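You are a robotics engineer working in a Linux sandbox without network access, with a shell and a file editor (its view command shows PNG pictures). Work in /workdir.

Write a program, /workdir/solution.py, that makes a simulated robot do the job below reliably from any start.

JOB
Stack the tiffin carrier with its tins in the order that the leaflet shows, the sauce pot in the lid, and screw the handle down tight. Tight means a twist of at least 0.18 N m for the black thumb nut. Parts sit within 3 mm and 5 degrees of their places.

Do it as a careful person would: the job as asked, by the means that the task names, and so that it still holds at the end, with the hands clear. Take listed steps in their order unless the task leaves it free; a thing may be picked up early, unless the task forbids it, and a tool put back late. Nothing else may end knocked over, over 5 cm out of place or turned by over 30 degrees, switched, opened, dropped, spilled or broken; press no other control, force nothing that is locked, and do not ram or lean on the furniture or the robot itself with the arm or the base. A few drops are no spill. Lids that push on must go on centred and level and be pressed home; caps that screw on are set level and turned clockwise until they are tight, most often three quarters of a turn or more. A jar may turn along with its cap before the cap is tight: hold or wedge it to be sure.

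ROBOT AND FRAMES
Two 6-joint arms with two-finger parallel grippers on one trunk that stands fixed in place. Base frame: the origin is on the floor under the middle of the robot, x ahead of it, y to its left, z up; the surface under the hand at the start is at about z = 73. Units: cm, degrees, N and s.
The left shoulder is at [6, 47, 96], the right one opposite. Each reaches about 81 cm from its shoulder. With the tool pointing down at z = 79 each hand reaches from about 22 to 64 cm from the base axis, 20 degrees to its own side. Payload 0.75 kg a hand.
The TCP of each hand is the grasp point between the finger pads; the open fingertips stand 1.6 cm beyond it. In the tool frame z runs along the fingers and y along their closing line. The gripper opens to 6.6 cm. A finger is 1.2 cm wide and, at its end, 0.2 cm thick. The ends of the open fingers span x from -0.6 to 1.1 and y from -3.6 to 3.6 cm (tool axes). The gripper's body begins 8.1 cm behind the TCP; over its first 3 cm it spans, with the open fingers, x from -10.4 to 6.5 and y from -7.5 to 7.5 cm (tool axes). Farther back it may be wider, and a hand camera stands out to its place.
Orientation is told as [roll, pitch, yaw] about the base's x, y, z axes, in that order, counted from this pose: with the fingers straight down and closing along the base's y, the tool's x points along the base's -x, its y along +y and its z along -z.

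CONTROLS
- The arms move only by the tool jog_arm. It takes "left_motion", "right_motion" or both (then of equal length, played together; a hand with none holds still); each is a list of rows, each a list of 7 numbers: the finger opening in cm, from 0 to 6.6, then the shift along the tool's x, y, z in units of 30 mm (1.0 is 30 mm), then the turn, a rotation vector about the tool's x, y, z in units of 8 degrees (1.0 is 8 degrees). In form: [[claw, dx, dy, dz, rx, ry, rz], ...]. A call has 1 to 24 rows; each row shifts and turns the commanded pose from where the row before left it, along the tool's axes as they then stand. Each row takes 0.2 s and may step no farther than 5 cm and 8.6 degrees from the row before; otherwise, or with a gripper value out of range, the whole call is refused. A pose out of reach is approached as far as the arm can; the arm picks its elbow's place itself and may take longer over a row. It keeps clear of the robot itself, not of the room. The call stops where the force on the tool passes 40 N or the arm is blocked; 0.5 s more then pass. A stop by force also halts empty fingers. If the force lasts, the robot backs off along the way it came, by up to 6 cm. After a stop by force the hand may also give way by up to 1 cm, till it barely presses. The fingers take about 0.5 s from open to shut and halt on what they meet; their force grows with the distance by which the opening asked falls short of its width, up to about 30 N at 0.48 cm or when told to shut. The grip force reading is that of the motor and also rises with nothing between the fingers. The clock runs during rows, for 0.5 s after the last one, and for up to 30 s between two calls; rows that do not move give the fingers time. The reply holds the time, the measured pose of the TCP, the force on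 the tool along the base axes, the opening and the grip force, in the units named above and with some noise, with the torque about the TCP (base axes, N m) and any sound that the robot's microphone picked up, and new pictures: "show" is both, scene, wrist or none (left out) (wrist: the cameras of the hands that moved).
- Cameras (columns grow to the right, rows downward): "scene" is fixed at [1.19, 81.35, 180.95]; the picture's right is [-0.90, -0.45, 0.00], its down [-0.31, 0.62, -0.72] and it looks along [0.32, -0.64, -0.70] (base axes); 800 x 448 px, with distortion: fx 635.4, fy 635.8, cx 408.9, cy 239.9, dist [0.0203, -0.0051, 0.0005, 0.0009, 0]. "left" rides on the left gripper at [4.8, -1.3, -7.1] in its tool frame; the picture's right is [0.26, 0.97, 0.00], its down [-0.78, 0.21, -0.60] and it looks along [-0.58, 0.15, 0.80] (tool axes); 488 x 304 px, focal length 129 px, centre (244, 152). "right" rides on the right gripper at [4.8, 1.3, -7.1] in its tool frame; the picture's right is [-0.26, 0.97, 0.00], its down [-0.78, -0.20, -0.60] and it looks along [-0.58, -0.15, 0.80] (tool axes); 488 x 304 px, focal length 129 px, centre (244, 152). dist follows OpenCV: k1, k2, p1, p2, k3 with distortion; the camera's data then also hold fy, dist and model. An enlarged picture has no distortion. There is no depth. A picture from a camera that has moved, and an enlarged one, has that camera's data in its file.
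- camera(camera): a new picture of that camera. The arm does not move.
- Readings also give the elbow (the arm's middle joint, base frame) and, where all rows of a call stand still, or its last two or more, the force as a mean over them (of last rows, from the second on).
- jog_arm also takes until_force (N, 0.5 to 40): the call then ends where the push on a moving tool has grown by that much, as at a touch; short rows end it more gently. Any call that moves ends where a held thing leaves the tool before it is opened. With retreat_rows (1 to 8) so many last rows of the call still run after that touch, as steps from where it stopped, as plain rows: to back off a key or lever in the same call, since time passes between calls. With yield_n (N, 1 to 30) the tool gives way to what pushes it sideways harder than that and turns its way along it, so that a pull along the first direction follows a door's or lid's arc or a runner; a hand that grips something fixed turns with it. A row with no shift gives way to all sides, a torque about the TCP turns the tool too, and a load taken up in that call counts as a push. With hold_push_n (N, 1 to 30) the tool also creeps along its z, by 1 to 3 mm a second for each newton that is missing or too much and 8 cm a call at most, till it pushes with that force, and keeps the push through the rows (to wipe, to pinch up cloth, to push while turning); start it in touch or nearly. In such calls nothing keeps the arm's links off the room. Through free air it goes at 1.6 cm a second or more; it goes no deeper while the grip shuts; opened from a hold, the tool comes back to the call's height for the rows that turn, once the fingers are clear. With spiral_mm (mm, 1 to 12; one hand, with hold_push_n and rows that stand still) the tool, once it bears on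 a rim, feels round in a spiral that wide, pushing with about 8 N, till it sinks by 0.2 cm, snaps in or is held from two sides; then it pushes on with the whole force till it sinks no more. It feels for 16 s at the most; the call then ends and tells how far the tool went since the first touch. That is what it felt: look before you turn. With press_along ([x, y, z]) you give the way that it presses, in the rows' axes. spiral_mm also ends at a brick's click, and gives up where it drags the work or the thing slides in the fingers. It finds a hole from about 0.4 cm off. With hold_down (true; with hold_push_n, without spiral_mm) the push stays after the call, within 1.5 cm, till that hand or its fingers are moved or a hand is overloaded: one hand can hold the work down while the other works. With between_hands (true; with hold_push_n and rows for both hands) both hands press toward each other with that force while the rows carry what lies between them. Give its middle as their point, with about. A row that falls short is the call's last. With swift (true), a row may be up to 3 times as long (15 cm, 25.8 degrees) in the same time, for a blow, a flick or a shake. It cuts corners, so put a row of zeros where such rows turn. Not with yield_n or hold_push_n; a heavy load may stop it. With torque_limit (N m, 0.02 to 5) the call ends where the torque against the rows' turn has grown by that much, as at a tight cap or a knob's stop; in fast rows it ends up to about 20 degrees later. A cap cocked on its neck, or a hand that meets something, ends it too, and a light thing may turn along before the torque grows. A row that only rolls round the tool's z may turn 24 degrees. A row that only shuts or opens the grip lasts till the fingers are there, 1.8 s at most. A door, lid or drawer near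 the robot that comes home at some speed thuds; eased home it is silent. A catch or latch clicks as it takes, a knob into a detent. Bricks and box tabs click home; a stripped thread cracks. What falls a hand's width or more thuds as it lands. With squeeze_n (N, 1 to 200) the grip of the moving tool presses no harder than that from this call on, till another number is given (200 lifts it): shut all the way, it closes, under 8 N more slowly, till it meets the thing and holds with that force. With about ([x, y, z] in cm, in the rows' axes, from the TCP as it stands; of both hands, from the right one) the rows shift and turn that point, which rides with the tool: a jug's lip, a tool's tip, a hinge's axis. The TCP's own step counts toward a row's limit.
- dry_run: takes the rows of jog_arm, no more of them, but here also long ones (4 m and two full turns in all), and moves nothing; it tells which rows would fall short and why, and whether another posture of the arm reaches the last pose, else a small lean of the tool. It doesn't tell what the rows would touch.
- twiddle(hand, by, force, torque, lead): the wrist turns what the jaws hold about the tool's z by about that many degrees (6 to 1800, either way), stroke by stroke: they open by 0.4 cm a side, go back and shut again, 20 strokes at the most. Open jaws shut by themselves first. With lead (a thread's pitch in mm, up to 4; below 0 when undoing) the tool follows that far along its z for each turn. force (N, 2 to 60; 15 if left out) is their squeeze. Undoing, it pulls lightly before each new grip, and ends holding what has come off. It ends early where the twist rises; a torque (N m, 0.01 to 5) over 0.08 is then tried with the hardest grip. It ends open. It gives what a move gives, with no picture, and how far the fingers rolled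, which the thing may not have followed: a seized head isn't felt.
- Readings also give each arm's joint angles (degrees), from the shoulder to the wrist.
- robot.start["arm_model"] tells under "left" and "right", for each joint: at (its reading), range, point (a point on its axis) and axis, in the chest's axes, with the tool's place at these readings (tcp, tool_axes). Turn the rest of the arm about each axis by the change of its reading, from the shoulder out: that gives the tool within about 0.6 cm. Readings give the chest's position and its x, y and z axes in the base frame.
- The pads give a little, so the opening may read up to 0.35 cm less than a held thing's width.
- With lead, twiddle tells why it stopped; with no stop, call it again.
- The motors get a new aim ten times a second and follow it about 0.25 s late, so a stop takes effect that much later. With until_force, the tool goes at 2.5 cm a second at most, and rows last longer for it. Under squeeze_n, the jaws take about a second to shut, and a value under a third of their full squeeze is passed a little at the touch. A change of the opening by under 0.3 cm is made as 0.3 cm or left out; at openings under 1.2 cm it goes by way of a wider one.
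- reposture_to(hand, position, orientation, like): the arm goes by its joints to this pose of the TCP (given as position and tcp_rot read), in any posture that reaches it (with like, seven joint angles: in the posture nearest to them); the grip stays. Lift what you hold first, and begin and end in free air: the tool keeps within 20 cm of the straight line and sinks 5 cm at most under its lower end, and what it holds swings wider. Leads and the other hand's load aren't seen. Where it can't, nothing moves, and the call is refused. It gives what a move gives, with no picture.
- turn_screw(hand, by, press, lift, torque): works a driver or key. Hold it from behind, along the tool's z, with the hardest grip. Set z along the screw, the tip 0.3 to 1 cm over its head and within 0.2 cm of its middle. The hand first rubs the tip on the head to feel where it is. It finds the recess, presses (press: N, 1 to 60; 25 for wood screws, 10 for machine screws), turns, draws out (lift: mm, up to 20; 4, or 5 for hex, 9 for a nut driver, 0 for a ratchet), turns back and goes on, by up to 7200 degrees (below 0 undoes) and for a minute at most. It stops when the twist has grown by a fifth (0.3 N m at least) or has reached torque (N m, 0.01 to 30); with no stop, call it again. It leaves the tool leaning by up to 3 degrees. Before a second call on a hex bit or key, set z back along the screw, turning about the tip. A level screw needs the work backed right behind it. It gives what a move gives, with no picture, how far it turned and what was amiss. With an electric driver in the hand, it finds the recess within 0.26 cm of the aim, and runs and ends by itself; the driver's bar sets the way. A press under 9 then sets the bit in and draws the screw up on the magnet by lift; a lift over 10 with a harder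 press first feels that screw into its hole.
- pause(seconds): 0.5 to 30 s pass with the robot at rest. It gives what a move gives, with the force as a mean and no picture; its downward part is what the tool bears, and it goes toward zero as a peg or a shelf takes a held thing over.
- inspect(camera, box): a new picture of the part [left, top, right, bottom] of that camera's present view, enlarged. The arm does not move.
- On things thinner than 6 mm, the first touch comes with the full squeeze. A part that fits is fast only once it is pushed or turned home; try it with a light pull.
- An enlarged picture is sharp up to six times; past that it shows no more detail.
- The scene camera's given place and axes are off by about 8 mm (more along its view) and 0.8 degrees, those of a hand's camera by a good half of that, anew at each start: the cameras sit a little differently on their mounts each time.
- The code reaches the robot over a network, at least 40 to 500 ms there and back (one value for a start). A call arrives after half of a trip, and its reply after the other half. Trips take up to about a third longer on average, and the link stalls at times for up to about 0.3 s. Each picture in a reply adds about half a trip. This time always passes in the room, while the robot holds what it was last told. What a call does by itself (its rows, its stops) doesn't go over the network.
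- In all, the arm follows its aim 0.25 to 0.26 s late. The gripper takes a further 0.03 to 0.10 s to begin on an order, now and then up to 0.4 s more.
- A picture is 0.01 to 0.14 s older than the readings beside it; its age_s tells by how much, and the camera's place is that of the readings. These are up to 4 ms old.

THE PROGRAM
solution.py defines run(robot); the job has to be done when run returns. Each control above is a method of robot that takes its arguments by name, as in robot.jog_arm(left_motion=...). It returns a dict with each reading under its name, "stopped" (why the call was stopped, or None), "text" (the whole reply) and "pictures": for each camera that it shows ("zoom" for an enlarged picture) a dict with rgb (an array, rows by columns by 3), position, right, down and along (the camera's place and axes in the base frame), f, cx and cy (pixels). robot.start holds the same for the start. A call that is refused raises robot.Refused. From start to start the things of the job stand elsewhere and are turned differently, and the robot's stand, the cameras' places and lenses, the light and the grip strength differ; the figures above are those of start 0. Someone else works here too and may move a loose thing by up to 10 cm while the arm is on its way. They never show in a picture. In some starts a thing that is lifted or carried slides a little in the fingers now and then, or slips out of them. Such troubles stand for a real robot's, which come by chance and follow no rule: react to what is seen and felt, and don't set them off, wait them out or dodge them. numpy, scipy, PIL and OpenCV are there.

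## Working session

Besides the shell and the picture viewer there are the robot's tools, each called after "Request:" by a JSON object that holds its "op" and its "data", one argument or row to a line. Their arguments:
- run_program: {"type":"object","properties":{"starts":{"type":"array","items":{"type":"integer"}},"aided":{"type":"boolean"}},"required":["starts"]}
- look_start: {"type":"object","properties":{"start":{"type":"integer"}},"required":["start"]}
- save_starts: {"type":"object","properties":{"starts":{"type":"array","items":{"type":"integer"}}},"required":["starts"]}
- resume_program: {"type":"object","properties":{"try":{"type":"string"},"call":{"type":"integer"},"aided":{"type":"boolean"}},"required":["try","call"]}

Start 0 reads:
time: 0.0
left_position: [35.1, 1.95, 95.48]
left_tcp_rot: [0.8, 0.6, -0.3]
left_ft_force: [0.5, 0.7, -0.1]
left_ft_torque: [0.02, 0.01, 0.02]
left_finger_gap: 6.6
left_grip_force: 0.1
left_joint angles: [57.1, 40.5, 0.0, 48.6, 0.1, 92.0, 56.8]
left_elbow: [18.97, 26.79, 115.0]
right_position: [39.55, -35.55, 105.89]
right_tcp_rot: [-0.2, 0.6, 0.1]
right_ft_force: [0.0, 0.1, -0.8]
right_ft_torque: [0.02, 0.02, -0.01]
right_finger_gap: 6.6
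right_grip_force: 0.1
right_joint angles: [18.8, -0.5, 0.0, 90.9, 0.0, 90.3, 18.7]
right_elbow: [11.38, -45.21, 126.11]
chest position: [0.01, 0.0, 95.99]
chest axes: [[1.0, 0.0, 0.0], [0.0, 1.0, 0.0], [0.0, 0.0, 1.0]]
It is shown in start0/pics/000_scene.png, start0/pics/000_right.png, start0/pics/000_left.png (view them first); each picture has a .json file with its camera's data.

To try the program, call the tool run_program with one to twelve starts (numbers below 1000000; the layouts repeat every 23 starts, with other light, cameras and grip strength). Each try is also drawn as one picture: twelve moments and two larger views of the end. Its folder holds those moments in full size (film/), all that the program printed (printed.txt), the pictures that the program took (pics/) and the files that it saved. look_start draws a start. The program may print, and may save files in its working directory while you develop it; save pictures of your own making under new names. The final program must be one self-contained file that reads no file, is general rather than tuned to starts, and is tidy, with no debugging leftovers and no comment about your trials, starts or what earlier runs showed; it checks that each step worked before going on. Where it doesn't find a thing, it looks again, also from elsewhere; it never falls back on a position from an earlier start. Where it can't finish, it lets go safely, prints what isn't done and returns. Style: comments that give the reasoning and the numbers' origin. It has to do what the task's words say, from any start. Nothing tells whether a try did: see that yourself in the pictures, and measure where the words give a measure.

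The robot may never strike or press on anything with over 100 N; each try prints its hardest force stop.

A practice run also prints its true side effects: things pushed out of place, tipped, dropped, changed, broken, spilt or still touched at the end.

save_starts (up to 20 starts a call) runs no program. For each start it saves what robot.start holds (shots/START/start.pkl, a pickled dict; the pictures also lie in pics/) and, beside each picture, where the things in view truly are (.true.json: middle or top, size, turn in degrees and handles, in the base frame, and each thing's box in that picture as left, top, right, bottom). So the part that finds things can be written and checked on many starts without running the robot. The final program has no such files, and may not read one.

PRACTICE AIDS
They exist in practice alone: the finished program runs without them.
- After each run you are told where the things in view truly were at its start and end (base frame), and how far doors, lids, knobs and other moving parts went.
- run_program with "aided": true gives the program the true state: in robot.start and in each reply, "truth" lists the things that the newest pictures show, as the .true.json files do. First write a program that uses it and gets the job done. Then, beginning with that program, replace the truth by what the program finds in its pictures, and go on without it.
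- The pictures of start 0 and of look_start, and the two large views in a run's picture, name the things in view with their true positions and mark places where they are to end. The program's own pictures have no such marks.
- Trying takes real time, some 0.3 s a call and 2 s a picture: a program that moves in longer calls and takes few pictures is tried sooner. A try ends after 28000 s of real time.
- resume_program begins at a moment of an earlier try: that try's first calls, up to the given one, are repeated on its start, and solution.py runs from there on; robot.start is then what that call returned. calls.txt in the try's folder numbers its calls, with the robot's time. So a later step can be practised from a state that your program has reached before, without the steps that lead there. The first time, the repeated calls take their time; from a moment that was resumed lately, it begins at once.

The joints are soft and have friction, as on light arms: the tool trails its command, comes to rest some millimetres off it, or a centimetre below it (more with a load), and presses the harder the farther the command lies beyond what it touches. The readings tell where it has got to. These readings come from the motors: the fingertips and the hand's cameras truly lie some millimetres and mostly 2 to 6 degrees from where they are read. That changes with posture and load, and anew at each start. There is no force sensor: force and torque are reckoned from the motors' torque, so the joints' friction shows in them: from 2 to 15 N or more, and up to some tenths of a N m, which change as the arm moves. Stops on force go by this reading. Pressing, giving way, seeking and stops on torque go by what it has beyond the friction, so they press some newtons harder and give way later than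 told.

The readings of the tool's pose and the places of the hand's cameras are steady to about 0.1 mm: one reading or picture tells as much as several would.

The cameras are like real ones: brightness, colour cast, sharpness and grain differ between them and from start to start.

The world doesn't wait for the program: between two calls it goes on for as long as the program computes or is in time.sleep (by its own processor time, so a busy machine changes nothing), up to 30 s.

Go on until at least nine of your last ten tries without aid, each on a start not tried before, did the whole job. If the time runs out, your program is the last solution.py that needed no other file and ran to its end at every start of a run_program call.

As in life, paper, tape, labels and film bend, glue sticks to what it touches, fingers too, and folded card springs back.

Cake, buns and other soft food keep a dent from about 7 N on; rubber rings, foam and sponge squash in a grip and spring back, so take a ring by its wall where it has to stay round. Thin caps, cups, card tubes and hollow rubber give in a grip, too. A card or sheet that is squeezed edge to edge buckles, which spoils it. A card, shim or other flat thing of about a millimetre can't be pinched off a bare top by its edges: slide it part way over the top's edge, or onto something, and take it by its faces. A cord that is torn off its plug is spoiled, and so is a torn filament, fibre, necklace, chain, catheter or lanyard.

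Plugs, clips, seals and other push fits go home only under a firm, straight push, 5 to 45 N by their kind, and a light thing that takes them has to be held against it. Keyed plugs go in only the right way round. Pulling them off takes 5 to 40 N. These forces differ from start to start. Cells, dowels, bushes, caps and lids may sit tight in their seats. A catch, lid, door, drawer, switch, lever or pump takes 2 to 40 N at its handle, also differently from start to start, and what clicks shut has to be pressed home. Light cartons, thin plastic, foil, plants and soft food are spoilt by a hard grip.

```bash
cd /workdir; ls -laR . | head -50; cat start0/pics/*.json; nproc; free -g; python3 -c "import numpy, scipy, cv2, PIL; print(numpy.__version__, scipy.__version__, cv2.__version__, PIL.__version__)"; python3 --version
```

```text
.:
total 16
drwxr-xr-x  4 agent agent 4096 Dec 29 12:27 .
drwxr-xr-x 22 root  root  4096 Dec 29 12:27 ..
drwxr-xr-x  2 agent agent 4096 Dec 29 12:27 pics
drwxr-xr-x  3 agent agent 4096 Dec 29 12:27 start0

./pics:
total 8
drwxr-xr-x 2 agent agent 4096 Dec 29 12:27 .
drwxr-xr-x 4 agent agent 4096 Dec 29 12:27 ..

./start0:
total 12
drwxr-xr-x 3 agent agent 4096 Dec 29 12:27 .
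drwxr-xr-x 4 agent agent 4096 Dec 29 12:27 ..
drwxr-xr-x 2 agent agent 4096 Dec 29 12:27 pics

./start0/pics:
total 1016
drwxr-xr-x 2 agent agent   4096 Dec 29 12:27 .
drwxr-xr-x 3 agent agent   4096 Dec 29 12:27 ..
-rw-r--r-- 1 agent agent    194 Jan  1  1970 000_left.json
-rw-r--r-- 1 agent agent 244340 Jan  1  1970 000_left.png
-rw-r--r-- 1 agent agent    198 Jan  1  1970 000_right.json
-rw-r--r-- 1 agent agent 252224 Jan  1  1970 000_right.png
-rw-r--r-- 1 agent agent    274 Jan  1  1970 000_scene.json
-rw-r--r-- 1 agent agent 519759 Jan  1  1970 000_scene.png
{"position": [30.29, 0.64, 102.63], "right": [-0.2529, 0.9674, 0.0162], "down": [0.7815, 0.1944, 0.5928], "along": [0.5704, 0.1626, -0.8051], "f": 129.2, "cx": 244.0, "cy": 152.0, "age_s": 0.04}{"position": [34.79, -34.28, 113.15], "right": [0.2526, 0.9675, -0.0059], "down": [0.7813, -0.2004, 0.5911], "along": [0.5707, -0.154, -0.8066], "f": 129.2, "cx": 244.0, "cy": 152.0, "age_s": 0.015}{"position": [1.19, 81.35, 180.95], "right": [-0.8952, -0.4456, 0.0], "down": [-0.3108, 0.6244, -0.7166], "along": [0.3193, -0.6415, -0.6975], "f": 635.4, "cx": 408.9, "cy": 239.9, "fy": 635.8, "dist": [0.0203, -0.0051, 0.0005, 0.0009, 0], "model": "radial", "age_s": 0.061}2
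               total        used        free      shared  buff/cache   available
Mem:               3           0           3           0           0           3
Swap:              0           0           0
2.3.5 1.16.1 4.12.0 12.3.0
Python 3.13.15
```

View /workdir/start0/pics/000_scene.png

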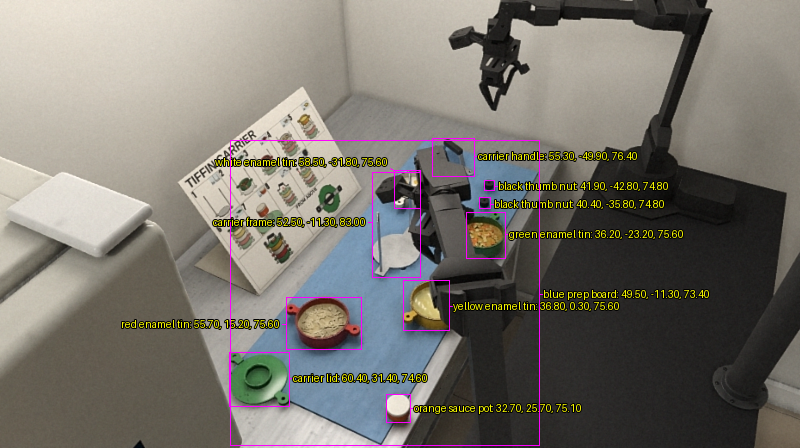

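View /workdir/start0/pics/000_right.png

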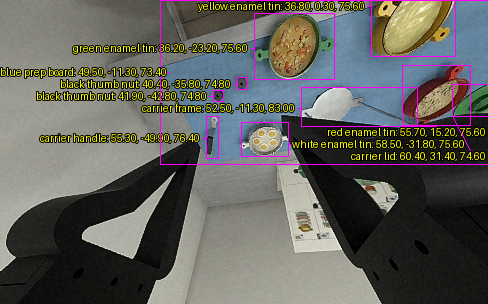

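View /workdir/start0/pics/000_left.png

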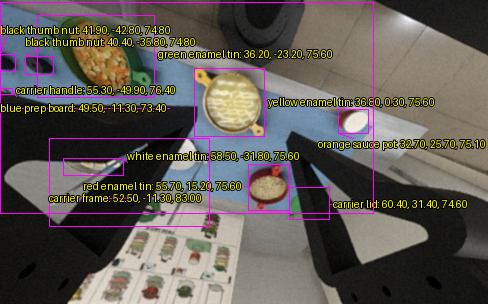

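Request:
{"op": "save_starts", "data": {
  "starts": [0,1,2,3,4,5,6,7,8,9,10,11]
}}

```text
shots/0: start.pkl, pics/000_scene.true.json, pics/000_right.true.json, pics/000_left.true.json
shots/1: start.pkl, pics/000_scene.true.json, pics/000_right.true.json, pics/000_left.true.json
shots/2: start.pkl, pics/000_scene.true.json, pics/000_right.true.json, pics/000_left.true.json
shots/3: start.pkl, pics/000_scene.true.json, pics/000_right.true.json, pics/000_left.true.json
shots/4: start.pkl, pics/000_scene.true.json, pics/000_right.true.json, pics/000_left.true.json
shots/5: start.pkl, pics/000_scene.true.json, pics/000_right.true.json, pics/000_left.true.json
shots/6: start.pkl, pics/000_scene.true.json, pics/000_right.true.json, pics/000_left.true.json
shots/7: start.pkl, pics/000_scene.true.json, pics/000_right.true.json, pics/000_left.true.json
shots/8: start.pkl, pics/000_scene.true.json, pics/000_right.true.json, pics/000_left.true.json
shots/9: start.pkl, pics/000_scene.true.json, pics/000_right.true.json, pics/000_left.true.json
shots/10: start.pkl, pics/000_scene.true.json, pics/000_right.true.json, pics/000_left.true.json
shots/11: start.pkl, pics/000_scene.true.json, pics/000_right.true.json, pics/000_left.true.json
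```

Request:
{"op": "save_starts", "data": {
  "starts": [12,13,14,15,16,17,18,19,20,21,22]
}}

```text
shots/12: start.pkl, pics/000_scene.true.json, pics/000_right.true.json, pics/000_left.true.json
shots/13: start.pkl, pics/000_scene.true.json, pics/000_right.true.json, pics/000_left.true.json
shots/14: start.pkl, pics/000_scene.true.json, pics/000_right.true.json, pics/000_left.true.json
shots/15: start.pkl, pics/000_scene.true.json, pics/000_right.true.json, pics/000_left.true.json
shots/16: start.pkl, pics/000_scene.true.json, pics/000_right.true.json, pics/000_left.true.json
shots/17: start.pkl, pics/000_scene.true.json, pics/000_right.true.json, pics/000_left.true.json
shots/18: start.pkl, pics/000_scene.true.json, pics/000_right.true.json, pics/000_left.true.json
shots/19: start.pkl, pics/000_scene.true.json, pics/000_right.true.json, pics/000_left.true.json
shots/20: start.pkl, pics/000_scene.true.json, pics/000_right.true.json, pics/000_left.true.json
shots/21: start.pkl, pics/000_scene.true.json, pics/000_right.true.json, pics/000_left.true.json
shots/22: start.pkl, pics/000_scene.true.json, pics/000_right.true.json, pics/000_left.true.json
```

```bash
cd /workdir; ls shots/0 shots/0/pics; cat shots/0/pics/000_scene.true.json; python3 -c "
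import pickle
d=pickle.load(open('shots/0/start.pkl','rb'))
for k,v in d.items():
    if k=='pictures':
        for c,p in v.items(): print(c,{a:(b if a!='rgb' else b.shape) for a,b in p.items()})
    else: print(k,repr(v))
"
```

```text
shots/0:
pics
start.pkl

shots/0/pics:
000_left.json
000_left.png
000_left.true.json
000_right.json
000_right.png
000_right.true.json
000_scene.json
000_scene.png
000_scene.true.json
{"time_s": 0.0, "things": [{"name": "green enamel tin", "centre": [36.2, -23.2, 75.6], "size": [17.0, 11.0, 3.6], "yaw": -95.0, "tilt": 0, "foot_top_z": [73.8, 77.4], "box": [466, 212, 505, 258]}, {"name": "red enamel tin", "centre": [55.7, 15.2, 75.6], "size": [17.0, 11.0, 3.6], "yaw": -176.0, "tilt": 0, "foot_top_z": [73.8, 77.4], "box": [286, 297, 361, 349]}, {"name": "white enamel tin", "centre": [58.5, -31.8, 75.6], "size": [17.0, 11.0, 3.6], "yaw": -90.0, "tilt": 0, "foot_top_z": [73.8, 77.4], "box": [394, 170, 420, 208]}, {"name": "yellow enamel tin", "centre": [36.8, 0.3, 75.6], "size": [17.0, 11.0, 3.6], "yaw": -117.0, "tilt": 0, "foot_top_z": [73.8, 77.4], "box": [403, 280, 449, 330]}, {"name": "carrier lid", "centre": [60.4, 31.4, 74.6], "size": [17.0, 11.2, 1.6], "yaw": 166.0, "tilt": 0, "foot_top_z": [73.8, 75.4], "box": [229, 352, 289, 406]}, {"name": "orange sauce pot", "centre": [32.7, 25.7, 75.1], "size": [4.4, 4.4, 2.7], "yaw": 108.0, "tilt": 0, "foot_top_z": [73.8, 76.5], "box": [386, 394, 410, 422]}, {"name": "carrier handle", "centre": [55.3, -49.9, 76.4], "size": [17.0, 2.2, 5.2], "yaw": -27.0, "tilt": 0, "foot_top_z": [73.8, 79.0], "box": [432, 138, 474, 176]}, {"name": "black thumb nut", "centre": [40.4, -35.8, 74.8], "size": [2.6, 2.6, 2.0], "yaw": 14.0, "tilt": 0, "foot_top_z": [73.8, 75.8], "box": [479, 197, 490, 208]}, {"name": "black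 thumb nut", "centre": [41.9, -42.8, 74.8], "size": [2.6, 2.6, 2.0], "yaw": 98.0, "tilt": 0, "foot_top_z": [73.8, 75.8], "box": [484, 180, 494, 190]}, {"name": "blue prep board", "centre": [49.5, -11.3, 73.4], "size": [88.0, 34.0, 0.8], "yaw": -90.0, "tilt": 0, "foot_top_z": [73.0, 73.8], "box": [230, 140, 539, 445]}, {"name": "carrier frame", "centre": [52.5, -11.3, 83.0], "size": [17.0, 11.2, 18.5], "yaw": -90.0, "tilt": 0, "foot_top_z": [73.8, 92.3], "box": [372, 172, 420, 277]}]}stopped None
text 'time: 0.0\nleft_position: [35.1, 1.95, 95.48]\nleft_tcp_rot: [0.8, 0.6, -0.3]\nleft_ft_force: [0.5, 0.7, -0.1]\nleft_ft_torque: [0.02, 0.01, 0.02]\nleft_finger_gap: 6.6\nleft_grip_force: 0.1\nleft_joint angles: [57.1, 40.5, 0.0, 48.6, 0.1, 92.0, 56.8]\nleft_elbow: [18.97, 26.79, 115.0]\nright_position: [39.55, -35.55, 105.89]\nright_tcp_rot: [-0.2, 0.6, 0.1]\nright_ft_force: [0.0, 0.1, -0.8]\nright_ft_torque: [0.02, 0.02, -0.01]\nright_finger_gap: 6.6\nright_grip_force: 0.1\nright_joint angles: [18.8, -0.5, 0.0, 90.9, 0.0, 90.3, 18.7]\nright_elbow: [11.38, -45.21, 126.11]\nchest position: [0.01, 0.0, 95.99]\nchest axes: [[1.0, 0.0, 0.0], [0.0, 1.0, 0.0], [0.0, 0.0, 1.0]]'
time 0.0
left_position [35.1, 1.95, 95.48]
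left_tcp_rot [0.8, 0.6, -0.3]
left_ft_force [0.5, 0.7, -0.1]
left_ft_torque [0.02, 0.01, 0.02]
left_finger_gap 6.6
left_grip_force 0.1
left_joint angles [57.1, 40.5, 0.0, 48.6, 0.1, 92.0, 56.8]
left_elbow [18.97, 26.79, 115.0]
right_position [39.55, -35.55, 105.89]
right_tcp_rot [-0.2, 0.6, 0.1]
right_ft_force [0.0, 0.1, -0.8]
right_ft_torque [0.02, 0.02, -0.01]
right_finger_gap 6.6
right_grip_force 0.1
right_joint angles [18.8, -0.5, 0.0, 90.9, 0.0, 90.3, 18.7]
right_elbow [11.38, -45.21, 126.11]
chest position [0.01, 0.0, 95.99]
chest axes [[1.0, 0.0, 0.0], [0.0, 1.0, 0.0], [0.0, 0.0, 1.0]]
scene {'position': array([  1.19,  81.35, 180.95]), 'right': array([-0.8952, -0.4456,  0.    ]), 'down': array([-0.3108,  0.6244, -0.7166]), 'along': array([ 0.3193, -0.6415, -0.6975]), 'f': 635.4, 'cx': 408.9, 'cy': 239.9, 'fy': 635.8, 'dist': array([ 0.0203, -0.0051,  0.0005,  0.0009,  0.    ]), 'model': 'radial', 'age_s': 0.061, 'rgb': (448, 800, 3)}
right {'position': array([ 34.79, -34.28, 113.15]), 'right': array([ 0.2526,  0.9675, -0.0059]), 'down': array([ 0.7813, -0.2004,  0.5911]), 'along': array([ 0.5707, -0.154 , -0.8066]), 'f': 129.2, 'cx': 244.0, 'cy': 152.0, 'age_s': 0.015, 'rgb': (304, 488, 3)}
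left {'position': array([ 30.29,   0.64, 102.63]), 'right': array([-0.2529,  0.9674,  0.0162]), 'down': array([0.7815, 0.1944, 0.5928]), 'along': array([ 0.5704,  0.1626, -0.8051]), 'f': 129.2, 'cx': 244.0, 'cy': 152.0, 'age_s': 0.04, 'rgb': (304, 488, 3)}
arm_model {'left': {'at': [57.12, 40.46, 0.0, 48.58, 0.11, 92.03, 56.82], 'range': [[-175.0, 175.0], [-104.0, 70.0], [0.0, 0.0], [2.0, 178.0], [-175.0, 175.0], [-105.0, 126.0], [-175.0, 175.0]], 'point': [[6.0, 47.0, -4.81], [6.0, 47.0, 0.0], [6.0, 47.0, 0.0], [19.03, 26.84, 18.96], [29.88, 10.05, 19.29], [35.31, 1.65, 19.46], [35.19, 1.81, 8.99]], 'axis': [[0.0, 0.0, -1.0], [0.8398, 0.5428, 0.0], [0.0, 0.0, 0.0], [0.8398, 0.5428, 0.0], [-0.5428, 0.8397, -0.0168], [0.8398, 0.5428, -0.0018], [0.0117, -0.0147, 0.9998]], 'slides': [False, False, False, False, False, False, False], 'tcp': [35.09, 1.95, -0.51], 'tool_axes': [[-0.9999, 0.0044, 0.0109], [0.0045, 0.9999, 0.0146], [-0.0109, 0.0147, -0.9998]]}, 'right': {'at': [18.84, -0.54, 0.0, 90.91, 0.0, 90.32, 18.67], 'range': [[-175.0, 175.0], [-104.0, 70.0], [0.0, 0.0], [2.0, 178.0], [-175.0, 175.0], [-105.0, 126.0], [-175.0, 175.0]], 'point': [[6.0, -47.0, -4.8], [6.0, -47.0, 0.0], [6.0, -47.0, 0.0], [11.37, -45.17, 30.06], [30.29, -38.71, 29.93], [39.76, -35.48, 29.87], [39.64, -35.52, 19.39]], 'axis': [[0.0, 0.0, 1.0], [-0.3229, 0.9464, 0.0], [0.0, 0.0, 0.0], [-0.3229, 0.9464, 0.0], [0.9464, 0.3229, -0.0063], [-0.3229, 0.9464, 0.0], [-0.0113, -0.0038, -0.9999]], 'slides': [False, False, False, False, False, False, False], 'tcp': [39.54, -35.56, 9.89], 'tool_axes': [[-0.9999, -0.0022, 0.0105], [-0.0022, 1.0, -0.0038], [-0.0105, -0.0038, -0.9999]]}}
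```

```bash
cd /workdir; python3 -c "
import json,pickle
for s in range(23):
    T={}
    d=pickle.load(open(f'shots/{s}/start.pkl','rb'))
    print('---',s,d['left_position'],d['right_position'],d['chest position'],d['scene']['position'],d['scene']['f'],d['left']['f'],d['right']['f'])
    t=json.load(open(f'shots/{s}/pics/000_scene.true.json'))
    for th in t['things']:
        print('   ',th['name'],th['centre'],th['size'],th['yaw'])
" | head -150
python3 -c "
from PIL import Image
for k in range(4):
    im=Image.new('RGB',(1600,448*3))
    for i in range(6):
        s=k*6+i
        if s<23: im.paste(Image.open(f'shots/{s}/pics/000_scene.png'),((i%2)*800,(i//2)*448))
    im.save(f'pics/m{k}.png')
"
```

```text
Traceback (most recent call last):
  File "<string>", line 6, in <module>
    print('---',s,d['left_position'],d['right_position'],d['chest position'],d['scene']['position'],d['scene']['f'],d['left']['f'],d['right']['f'])
                                                                             ~^^^^^^^^^
KeyError: 'scene'
```

View /workdir/pics/m0.png

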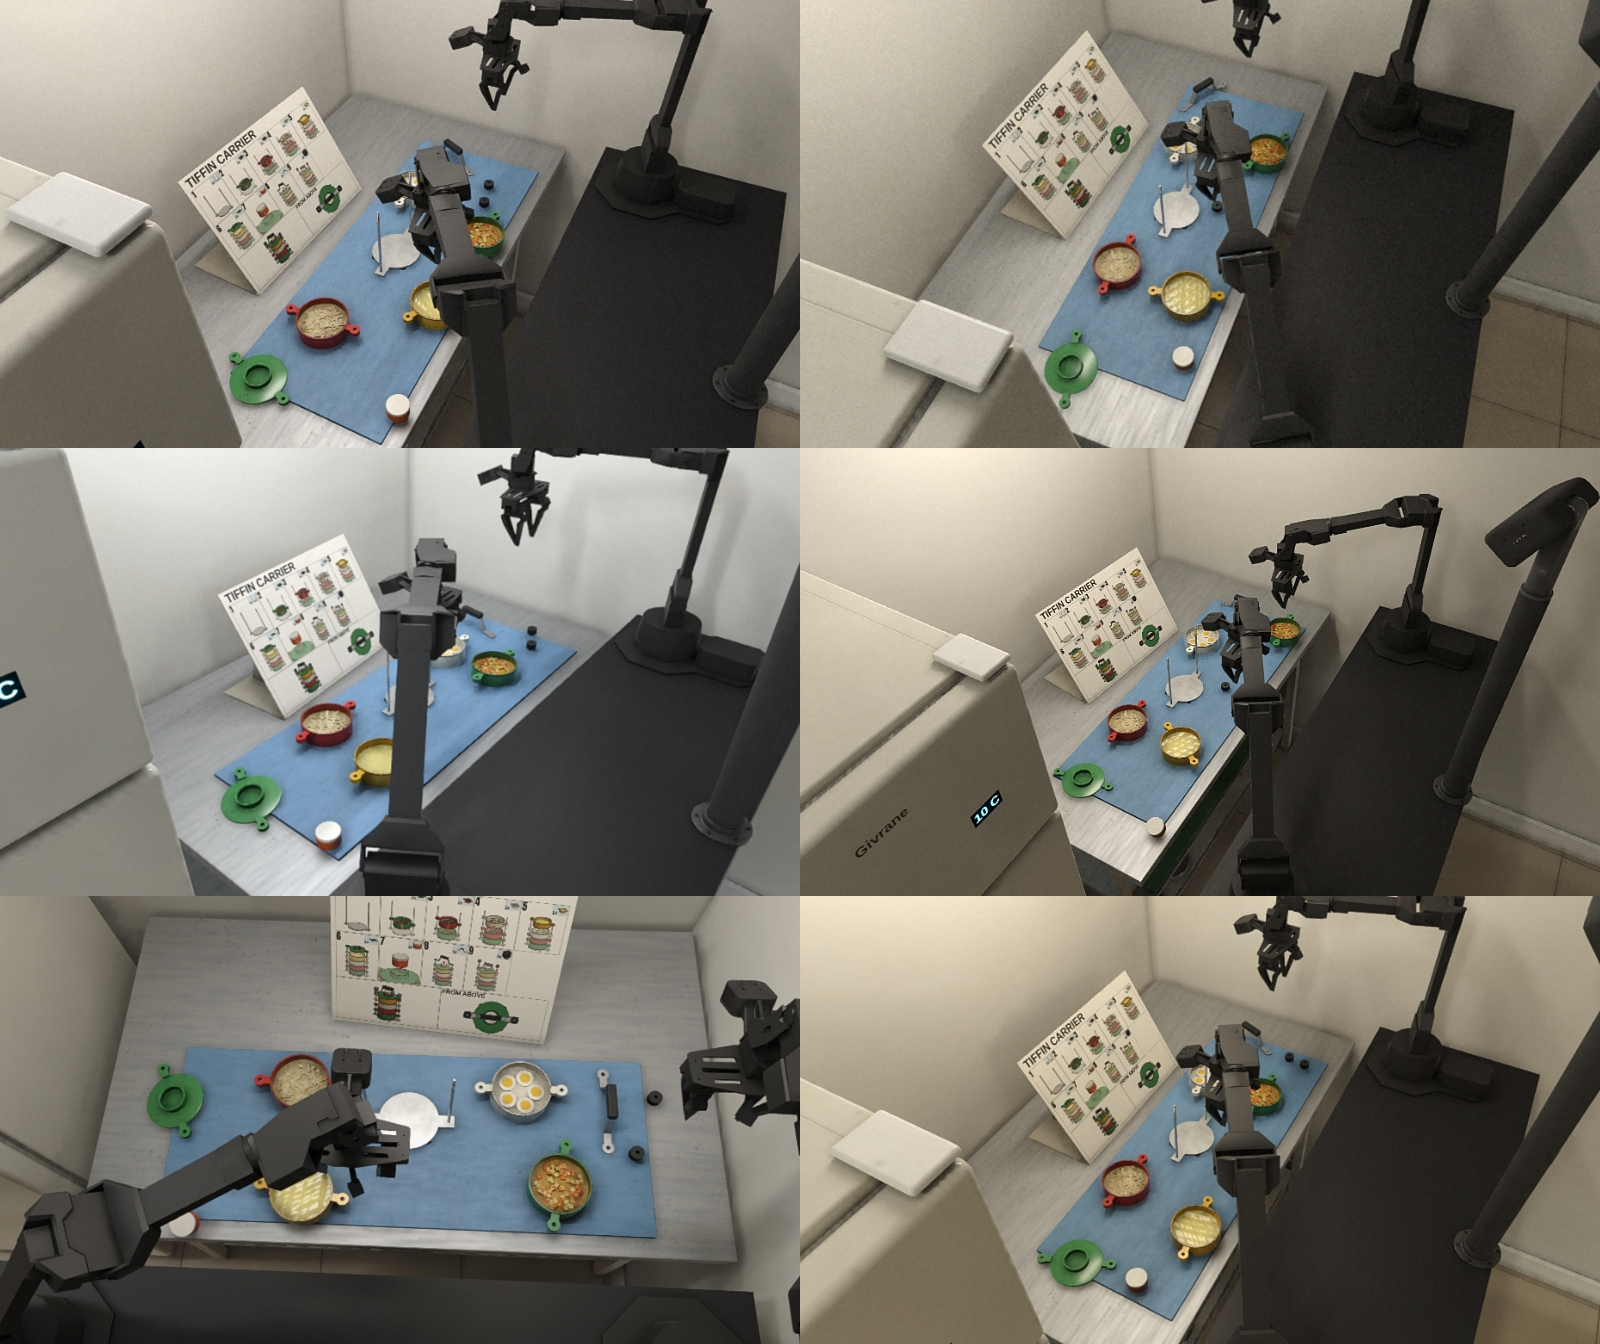

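```bash
cd /workdir; python3 -c "
import json,pickle
for s in range(23):
    T={}
    d=pickle.load(open(f'shots/{s}/start.pkl','rb'))
    P=d['pictures']
    print('---',s,d['left_position'],d['right_position'],d['chest position'],P['scene']['position'],P['scene']['f'],P['left']['f'],P['right']['f'], P['scene']['rgb'].shape)
    t=json.load(open(f'shots/{s}/pics/000_scene.true.json'))
    print('   ','; '.join('%s %s %s'%(th['name'].replace('enamel tin','').replace('carrier ','').replace('black thumb ','').replace('orange sauce ','').replace('blue prep ',''),th['centre'][:3 if 'lid' in th['name'] or 'board' in th['name'] else 2],int(th['yaw'])) for th in t['things']))
    print('   ',set(tuple(th['size']) for th in t['things']) if s<3 else '')
" 
```

```text
--- 0 [35.1, 1.95, 95.48] [39.55, -35.55, 105.89] [0.01, 0.0, 95.99] [  1.19  81.35 180.95] 635.4 129.2 129.2 (448, 800, 3)
    green  [36.2, -23.2] -95; red  [55.7, 15.2] -176; white  [58.5, -31.8] -90; yellow  [36.8, 0.3] -117; lid [60.4, 31.4, 74.6] 166; pot [32.7, 25.7] 108; handle [55.3, -49.9] -27; nut [40.4, -35.8] 14; nut [41.9, -42.8] 98; board [49.5, -11.3, 73.4] -90; frame [52.5, -11.3] -90
    {(2.6, 2.6, 2.0), (17.0, 11.0, 3.6), (4.4, 4.4, 2.7), (17.0, 11.2, 18.5), (17.0, 2.2, 5.2), (88.0, 34.0, 0.8), (17.0, 11.2, 1.6)}
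--- 1 [35.17, -1.79, 95.43] [38.51, -31.21, 108.72] [0.01, -0.01, 96.01] [  6.4   78.49 198.73] 627.9 129.2 129.2 (448, 800, 3)
    green  [32.2, -30.6] 66; red  [53.5, 14.2] -90; white  [53.5, -26.8] -90; yellow  [35.8, 15.9] 16; lid [52.4, 39.7, 74.4] -72; pot [30.9, 29.7] 9; handle [55.8, -46.2] 62; nut [38.3, -10.3] -53; nut [47.9, -38.1] 9; frame [47.5, -6.3] -90; board [44.5, -6.3, 73.4] -90; tiffin leaflet [77.1, -10.7] -94
    {(2.6, 2.6, 2.0), (17.0, 11.0, 3.6), (4.4, 4.4, 2.7), (17.0, 11.2, 18.5), (42.0, 19.3, 26.5), (17.0, 2.2, 5.2), (88.0, 34.0, 0.8), (17.0, 11.2, 1.6)}
--- 2 [35.08, 2.35, 95.51] [38.23, -34.44, 106.93] [0.01, 0.01, 95.98] [-28.25  87.18 158.51] 635.4 129.2 129.2 (448, 800, 3)
    green  [38.0, -26.8] -90; red  [53.5, 14.2] -90; white  [52.5, -25.8] 77; yellow  [36.6, 15.9] 88; lid [50.1, 37.8, 74.6] 157; pot [31.5, 35.9] -49; handle [55.8, -43.7] -9; nut [40.8, -50.1] 126; nut [37.1, -43.3] 28; frame [47.5, -6.3] -90; board [44.5, -6.3, 73.4] -90; tiffin leaflet [75.7, -3.2] -84
    {(2.6, 2.6, 2.0), (17.0, 11.0, 3.6), (4.4, 4.4, 2.7), (17.0, 11.2, 18.5), (42.0, 19.3, 26.5), (17.0, 2.2, 5.2), (88.0, 34.0, 0.8), (17.0, 11.2, 1.6)}
--- 3 [35.16, 1.48, 97.85] [37.63, -31.45, 98.48] [-0.01, -0.01, 96.01] [-16.84 105.06 206.11] 635.4 129.2 129.2 (448, 800, 3)
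    green  [42.3, -42.6] -83; red  [63.5, 14.2] -90; white  [63.5, -26.8] -90; yellow  [46.1, 14.2] 150; lid [63.1, 35.2, 74.6] 10; pot [38.2, 38.5] -33; handle [60.1, -48.9] -179; nut [46.9, -12.2] 147; nut [63.2, -39.8] -176; board [54.5, -6.3, 73.4] -90; frame [57.5, -6.3] -90
    
--- 4 [28.81, 0.26, 103.25] [37.19, -46.79, 107.49] [0.0, 0.02, 96.01] [  3.3   -9.52 184.71] 635.4 129.2 129.2 (448, 800, 3)
    green  [35.6, -33.2] 169; red  [53.5, 14.2] -90; white  [53.5, -26.8] -90; yellow  [32.5, 11.8] 81; lid [50.0, 38.1, 74.5] -153; pot [26.4, 31.9] 139; handle [51.0, -42.8] 0; nut [42.4, -47.5] 29; nut [53.8, -52.0] -15; frame [47.5, -6.3] -90; board [44.5, -6.3, 73.4] -90
    
--- 5 [35.11, -0.3, 95.47] [40.68, -37.42, 105.08] [-0.01, 0.0, 96.0] [ -3.7   80.68 186.27] 604.6 129.2 129.2 (448, 800, 3)
    green  [38.0, -26.8] -90; red  [53.5, 14.2] -90; white  [53.5, -26.8] -90; yellow  [32.9, 17.9] 98; lid [51.8, 36.0, 74.6] -157; pot [37.8, 34.1] -163; handle [51.4, -48.8] -21; nut [37.8, -45.9] 65; nut [32.9, -45.1] -177; frame [47.5, -6.3] -90; board [44.5, -6.3, 73.4] -90; tiffin leaflet [74.8, -8.6] -91
    
--- 6 [28.43, -3.82, 95.46] [32.65, -34.39, 108.42] [0.0, 0.01, 96.0] [-21.38 111.74 202.08] 635.4 129.2 129.2 (448, 800, 3)
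    green  [33.0, -26.8] -90; red  [48.4, 12.5] -93; white  [48.3, -29.3] 71; yellow  [27.5, 6.5] 89; lid [50.4, 32.7, 74.6] 23; pot [28.1, 30.1] -89; handle [42.0, -49.3] -15; nut [26.9, -40.5] 151; nut [39.8, -42.9] 132; frame [42.5, -6.3] -90; board [39.5, -6.3, 73.4] -90; tiffin leaflet [70.7, -7.9] -87
    
--- 7 [35.09, -1.97, 95.45] [35.5, -43.57, 98.86] [0.01, 0.01, 95.99] [-61.39 104.02 185.04] 635.4 129.2 129.2 (448, 800, 3)
    green  [28.7, -32.9] -157; red  [42.5, 9.8] 146; white  [48.5, -31.8] -90; yellow  [25.8, -12.8] 84; lid [40.5, 33.5, 74.5] -5; pot [33.5, 23.4] -95; handle [48.2, -51.9] 166; nut [35.7, -52.3] 158; nut [39.9, -45.1] 35; frame [42.5, -11.3] -90; board [39.5, -11.3, 73.4] -90; tiffin leaflet [71.6, -10.5] -83
    
--- 8 [28.8, 1.29, 103.9] [29.56, -35.56, 105.44] [-0.01, -0.02, 96.0] [ -3.74  88.54 178.53] 635.4 129.2 129.2 (448, 800, 3)
    green  [30.9, -12.1] -112; red  [53.5, 14.2] -90; white  [50.5, -30.6] 43; yellow  [38.0, 14.2] -90; lid [51.6, 37.0, 74.6] -23; pot [27.6, 9.0] -14; handle [37.4, -52.2] -143; nut [25.7, -31.5] -90; nut [53.5, -48.4] -32; frame [47.5, -6.3] -90; board [44.5, -6.3, 73.4] -90
    
--- 9 [35.12, -1.11, 95.44] [42.03, -42.42, 104.4] [0.02, -0.01, 96.0] [-44.58  64.91 226.05] 635.4 129.2 129.2 (448, 800, 3)
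    green  [34.4, -26.8] -94; red  [53.5, 14.2] -90; white  [43.7, -51.1] 1; yellow  [33.3, -1.1] 96; lid [46.5, 35.2, 74.6] 100; pot [30.4, 29.1] 98; handle [51.3, -34.5] 73; nut [44.2, -30.1] 21; nut [31.3, -51.2] 26; frame [47.5, -6.3] -90; board [44.5, -6.3, 73.4] -90; tiffin leaflet [76.8, -3.9] -82
    
--- 10 [34.88, 4.45, 95.5] [35.63, -34.55, 107.59] [-0.0, 0.02, 95.99] [  0.31  75.11 185.38] 626.7 129.2 129.2 (448, 800, 3)
    green  [48.0, -26.8] -90; red  [61.0, 15.2] -89; white  [63.5, -26.8] -90; yellow  [43.1, 16.4] -52; lid [62.4, 37.9, 74.6] -13; pot [38.6, 32.5] -111; handle [57.9, -47.1] -103; nut [68.4, -47.0] -25; nut [35.0, -41.4] 90; board [54.5, -6.3, 73.4] -90; frame [57.5, -6.3] -90
    
--- 11 [28.55, -2.63, 95.49] [29.94, -38.24, 99.99] [-0.0, -0.01, 95.99] [-32.74  52.19 194.82] 635.4 129.2 129.2 (448, 800, 3)
    green  [26.5, -22.8] -103; red  [49.2, 11.5] 85; white  [48.5, -31.8] -90; yellow  [33.0, 9.2] -90; lid [53.3, 31.9, 74.6] -108; pot [35.4, 26.2] 111; handle [52.0, -49.1] 156; nut [28.0, -49.5] -81; nut [23.9, -38.8] -130; frame [42.5, -11.3] -90; board [39.5, -11.3, 73.4] -90
    
--- 12 [28.7, 2.52, 103.4] [35.34, -30.36, 107.66] [-0.02, 0.0, 96.0] [-18.66  56.86 194.99] 635.4 129.2 129.2 (448, 800, 3)
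    green  [40.3, -30.2] 83; red  [58.5, 14.2] -90; white  [56.3, -44.8] 89; yellow  [40.5, 15.5] -172; lid [53.3, 34.1, 74.6] 116; pot [33.2, 35.6] 89; handle [40.7, -53.1] 1; nut [35.7, -10.9] 37; nut [62.4, -21.2] 149; board [49.5, -6.3, 73.4] -90; frame [52.5, -6.3] -90
    
--- 13 [35.17, -0.6, 95.49] [34.1, -49.23, 100.64] [-0.01, 0.02, 96.0] [-18.68  82.18 168.82] 635.4 129.2 129.2 (448, 800, 3)
    green  [32.0, -47.2] 111; red  [53.5, 4.2] -90; white  [53.5, -36.8] -90; yellow  [33.2, 4.1] 81; lid [52.9, 24.0, 74.6] 26; pot [28.4, 28.5] -161; handle [60.2, -55.1] -74; nut [49.8, -59.9] 58; nut [27.9, -30.2] 33; frame [47.5, -16.3] -90; board [44.5, -16.3, 73.4] -90; tiffin leaflet [76.0, -14.1] -88
    
--- 14 [35.16, -0.07, 98.74] [31.42, -33.76, 104.97] [0.01, -0.0, 96.01] [ 21.03  14.76 190.8 ] 593.5 129.2 129.2 (448, 800, 3)
    green  [31.2, -19.1] 96; red  [53.5, 14.2] -90; white  [53.5, -26.8] -90; yellow  [31.9, 10.9] -115; lid [58.4, 37.2, 74.6] -105; pot [36.6, 27.1] -156; handle [57.0, -44.6] 53; nut [45.9, -47.7] -155; nut [39.9, -42.1] 56; frame [47.5, -6.3] -90; board [44.5, -6.3, 73.4] -90
    
--- 15 [35.1, -0.27, 95.53] [39.06, -34.53, 99.8] [-0.0, 0.02, 96.01] [  4.21  86.89 183.68] 635.4 129.2 129.2 (448, 800, 3)
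    green  [38.0, -26.8] -90; red  [43.8, 15.1] 166; white  [53.5, -26.8] -90; yellow  [35.0, -3.7] -91; lid [57.2, 35.7, 74.6] 78; pot [28.2, 22.6] -167; handle [28.3, -28.5] -87; nut [28.6, -44.0] 135; nut [41.9, -48.8] -8; frame [47.5, -6.3] -90; board [44.5, -6.3, 73.4] -90
    
--- 16 [35.18, -0.01, 95.5] [31.56, -35.0, 100.85] [0.01, 0.02, 95.99] [-10.    54.1  152.53] 533.3 129.2 129.2 (448, 800, 3)
    green  [37.9, -28.5] 0; red  [53.5, 14.2] -90; white  [53.5, -26.8] -90; yellow  [32.5, 7.2] -109; lid [52.7, 35.1, 74.6] -49; pot [31.8, 27.5] 105; handle [53.2, -43.8] -176; nut [32.3, -37.7] 28; nut [47.1, -52.1] 167; frame [47.5, -6.3] -90; board [44.5, -6.3, 73.4] -90; tiffin leaflet [74.2, -10.0] -91
    
--- 17 [28.23, -5.14, 95.46] [32.36, -46.94, 104.66] [-0.01, 0.0, 96.0] [-23.59  51.9  192.71] 635.4 129.2 129.2 (448, 800, 3)
    green  [33.0, -31.8] -90; red  [48.5, 9.2] -90; white  [48.5, -31.8] -90; yellow  [33.0, 9.2] -90; lid [37.8, 29.4, 74.6] 149; pot [23.0, 4.2] 42; handle [28.2, -46.7] -20; nut [20.9, -35.2] -94; nut [33.7, -57.2] -83; board [39.5, -11.3, 73.4] -90; frame [42.5, -11.3] -90
    
--- 18 [35.14, -0.52, 95.45] [43.76, -36.12, 101.95] [0.01, -0.01, 95.99] [-21.23  74.09 187.1 ] 635.4 129.2 129.2 (448, 800, 3)
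    green  [31.1, -22.7] 105; red  [53.5, 14.2] -90; white  [51.8, -27.3] 24; yellow  [33.2, 13.4] 131; lid [56.8, 35.6, 74.6] 109; pot [29.5, 33.7] -93; handle [51.0, -42.8] 0; nut [55.6, -49.0] -145; nut [28.9, -42.7] -117; frame [47.5, -6.3] -90; board [44.5, -6.3, 73.4] -90; tiffin leaflet [73.5, -11.5] -91
    
--- 19 [28.34, -4.91, 95.45] [32.9, -36.07, 101.33] [0.01, -0.0, 95.99] [ 19.35 -14.77 190.74] 541.8 129.2 129.2 (448, 800, 3)
    green  [31.3, -26.2] -118; red  [53.5, 9.2] -90; white  [53.5, -31.8] -90; yellow  [35.4, 9.8] -86; lid [49.4, 33.0, 74.6] 129; pot [35.1, 31.1] -118; handle [39.7, -56.1] -67; nut [29.8, -46.3] -2; nut [52.9, -54.8] -66; board [44.5, -11.3, 73.4] -90; frame [47.5, -11.3] -90
    
--- 20 [35.16, 1.36, 95.48] [35.61, -41.94, 108.07] [0.02, -0.01, 96.01] [-20.06 114.05 205.62] 635.4 129.2 129.2 (448, 800, 3)
    green  [43.0, -26.8] -90; red  [57.6, 14.7] 105; white  [58.5, -26.8] -90; yellow  [43.0, 14.2] -90; lid [54.9, 38.6, 74.5] -122; pot [38.7, 29.7] 116; handle [32.3, -46.5] 77; nut [48.7, -48.4] -80; nut [55.5, -49.7] -169; board [49.5, -6.3, 73.4] -90; frame [52.5, -6.3] -90
    
--- 21 [28.66, -1.78, 95.5] [37.62, -38.12, 102.33] [0.01, 0.02, 96.02] [-13.38  76.58 187.31] 610.1 129.2 129.2 (448, 800, 3)
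    green  [31.9, -19.3] 101; red  [53.5, 14.2] -90; white  [55.9, -43.7] 131; yellow  [38.0, 14.2] -90; lid [45.5, 34.6, 74.6] 154; pot [30.8, 38.7] -169; handle [34.8, -44.8] 8; nut [31.5, -38.0] -122; nut [35.2, -54.0] 14; board [44.5, -6.3, 73.4] -90; frame [47.5, -6.3] -90
    
--- 22 [35.12, 0.76, 95.48] [41.61, -42.73, 104.88] [0.01, 0.01, 96.01] [ 16.35  48.2  171.13] 412.8 129.2 129.2 (448, 800, 3)
    green  [33.1, -31.2] 88; red  [53.5, 14.2] -90; white  [53.5, -26.8] -90; yellow  [33.0, 11.4] 104; lid [51.3, 34.4, 74.6] 86; pot [30.1, 35.8] 52; handle [49.3, -43.1] -161; nut [44.8, -51.8] 81; nut [50.8, -52.2] 86; frame [47.5, -6.3] -90; board [44.5, -6.3, 73.4] -90; tiffin leaflet [75.8, 1.5] -89
    
```

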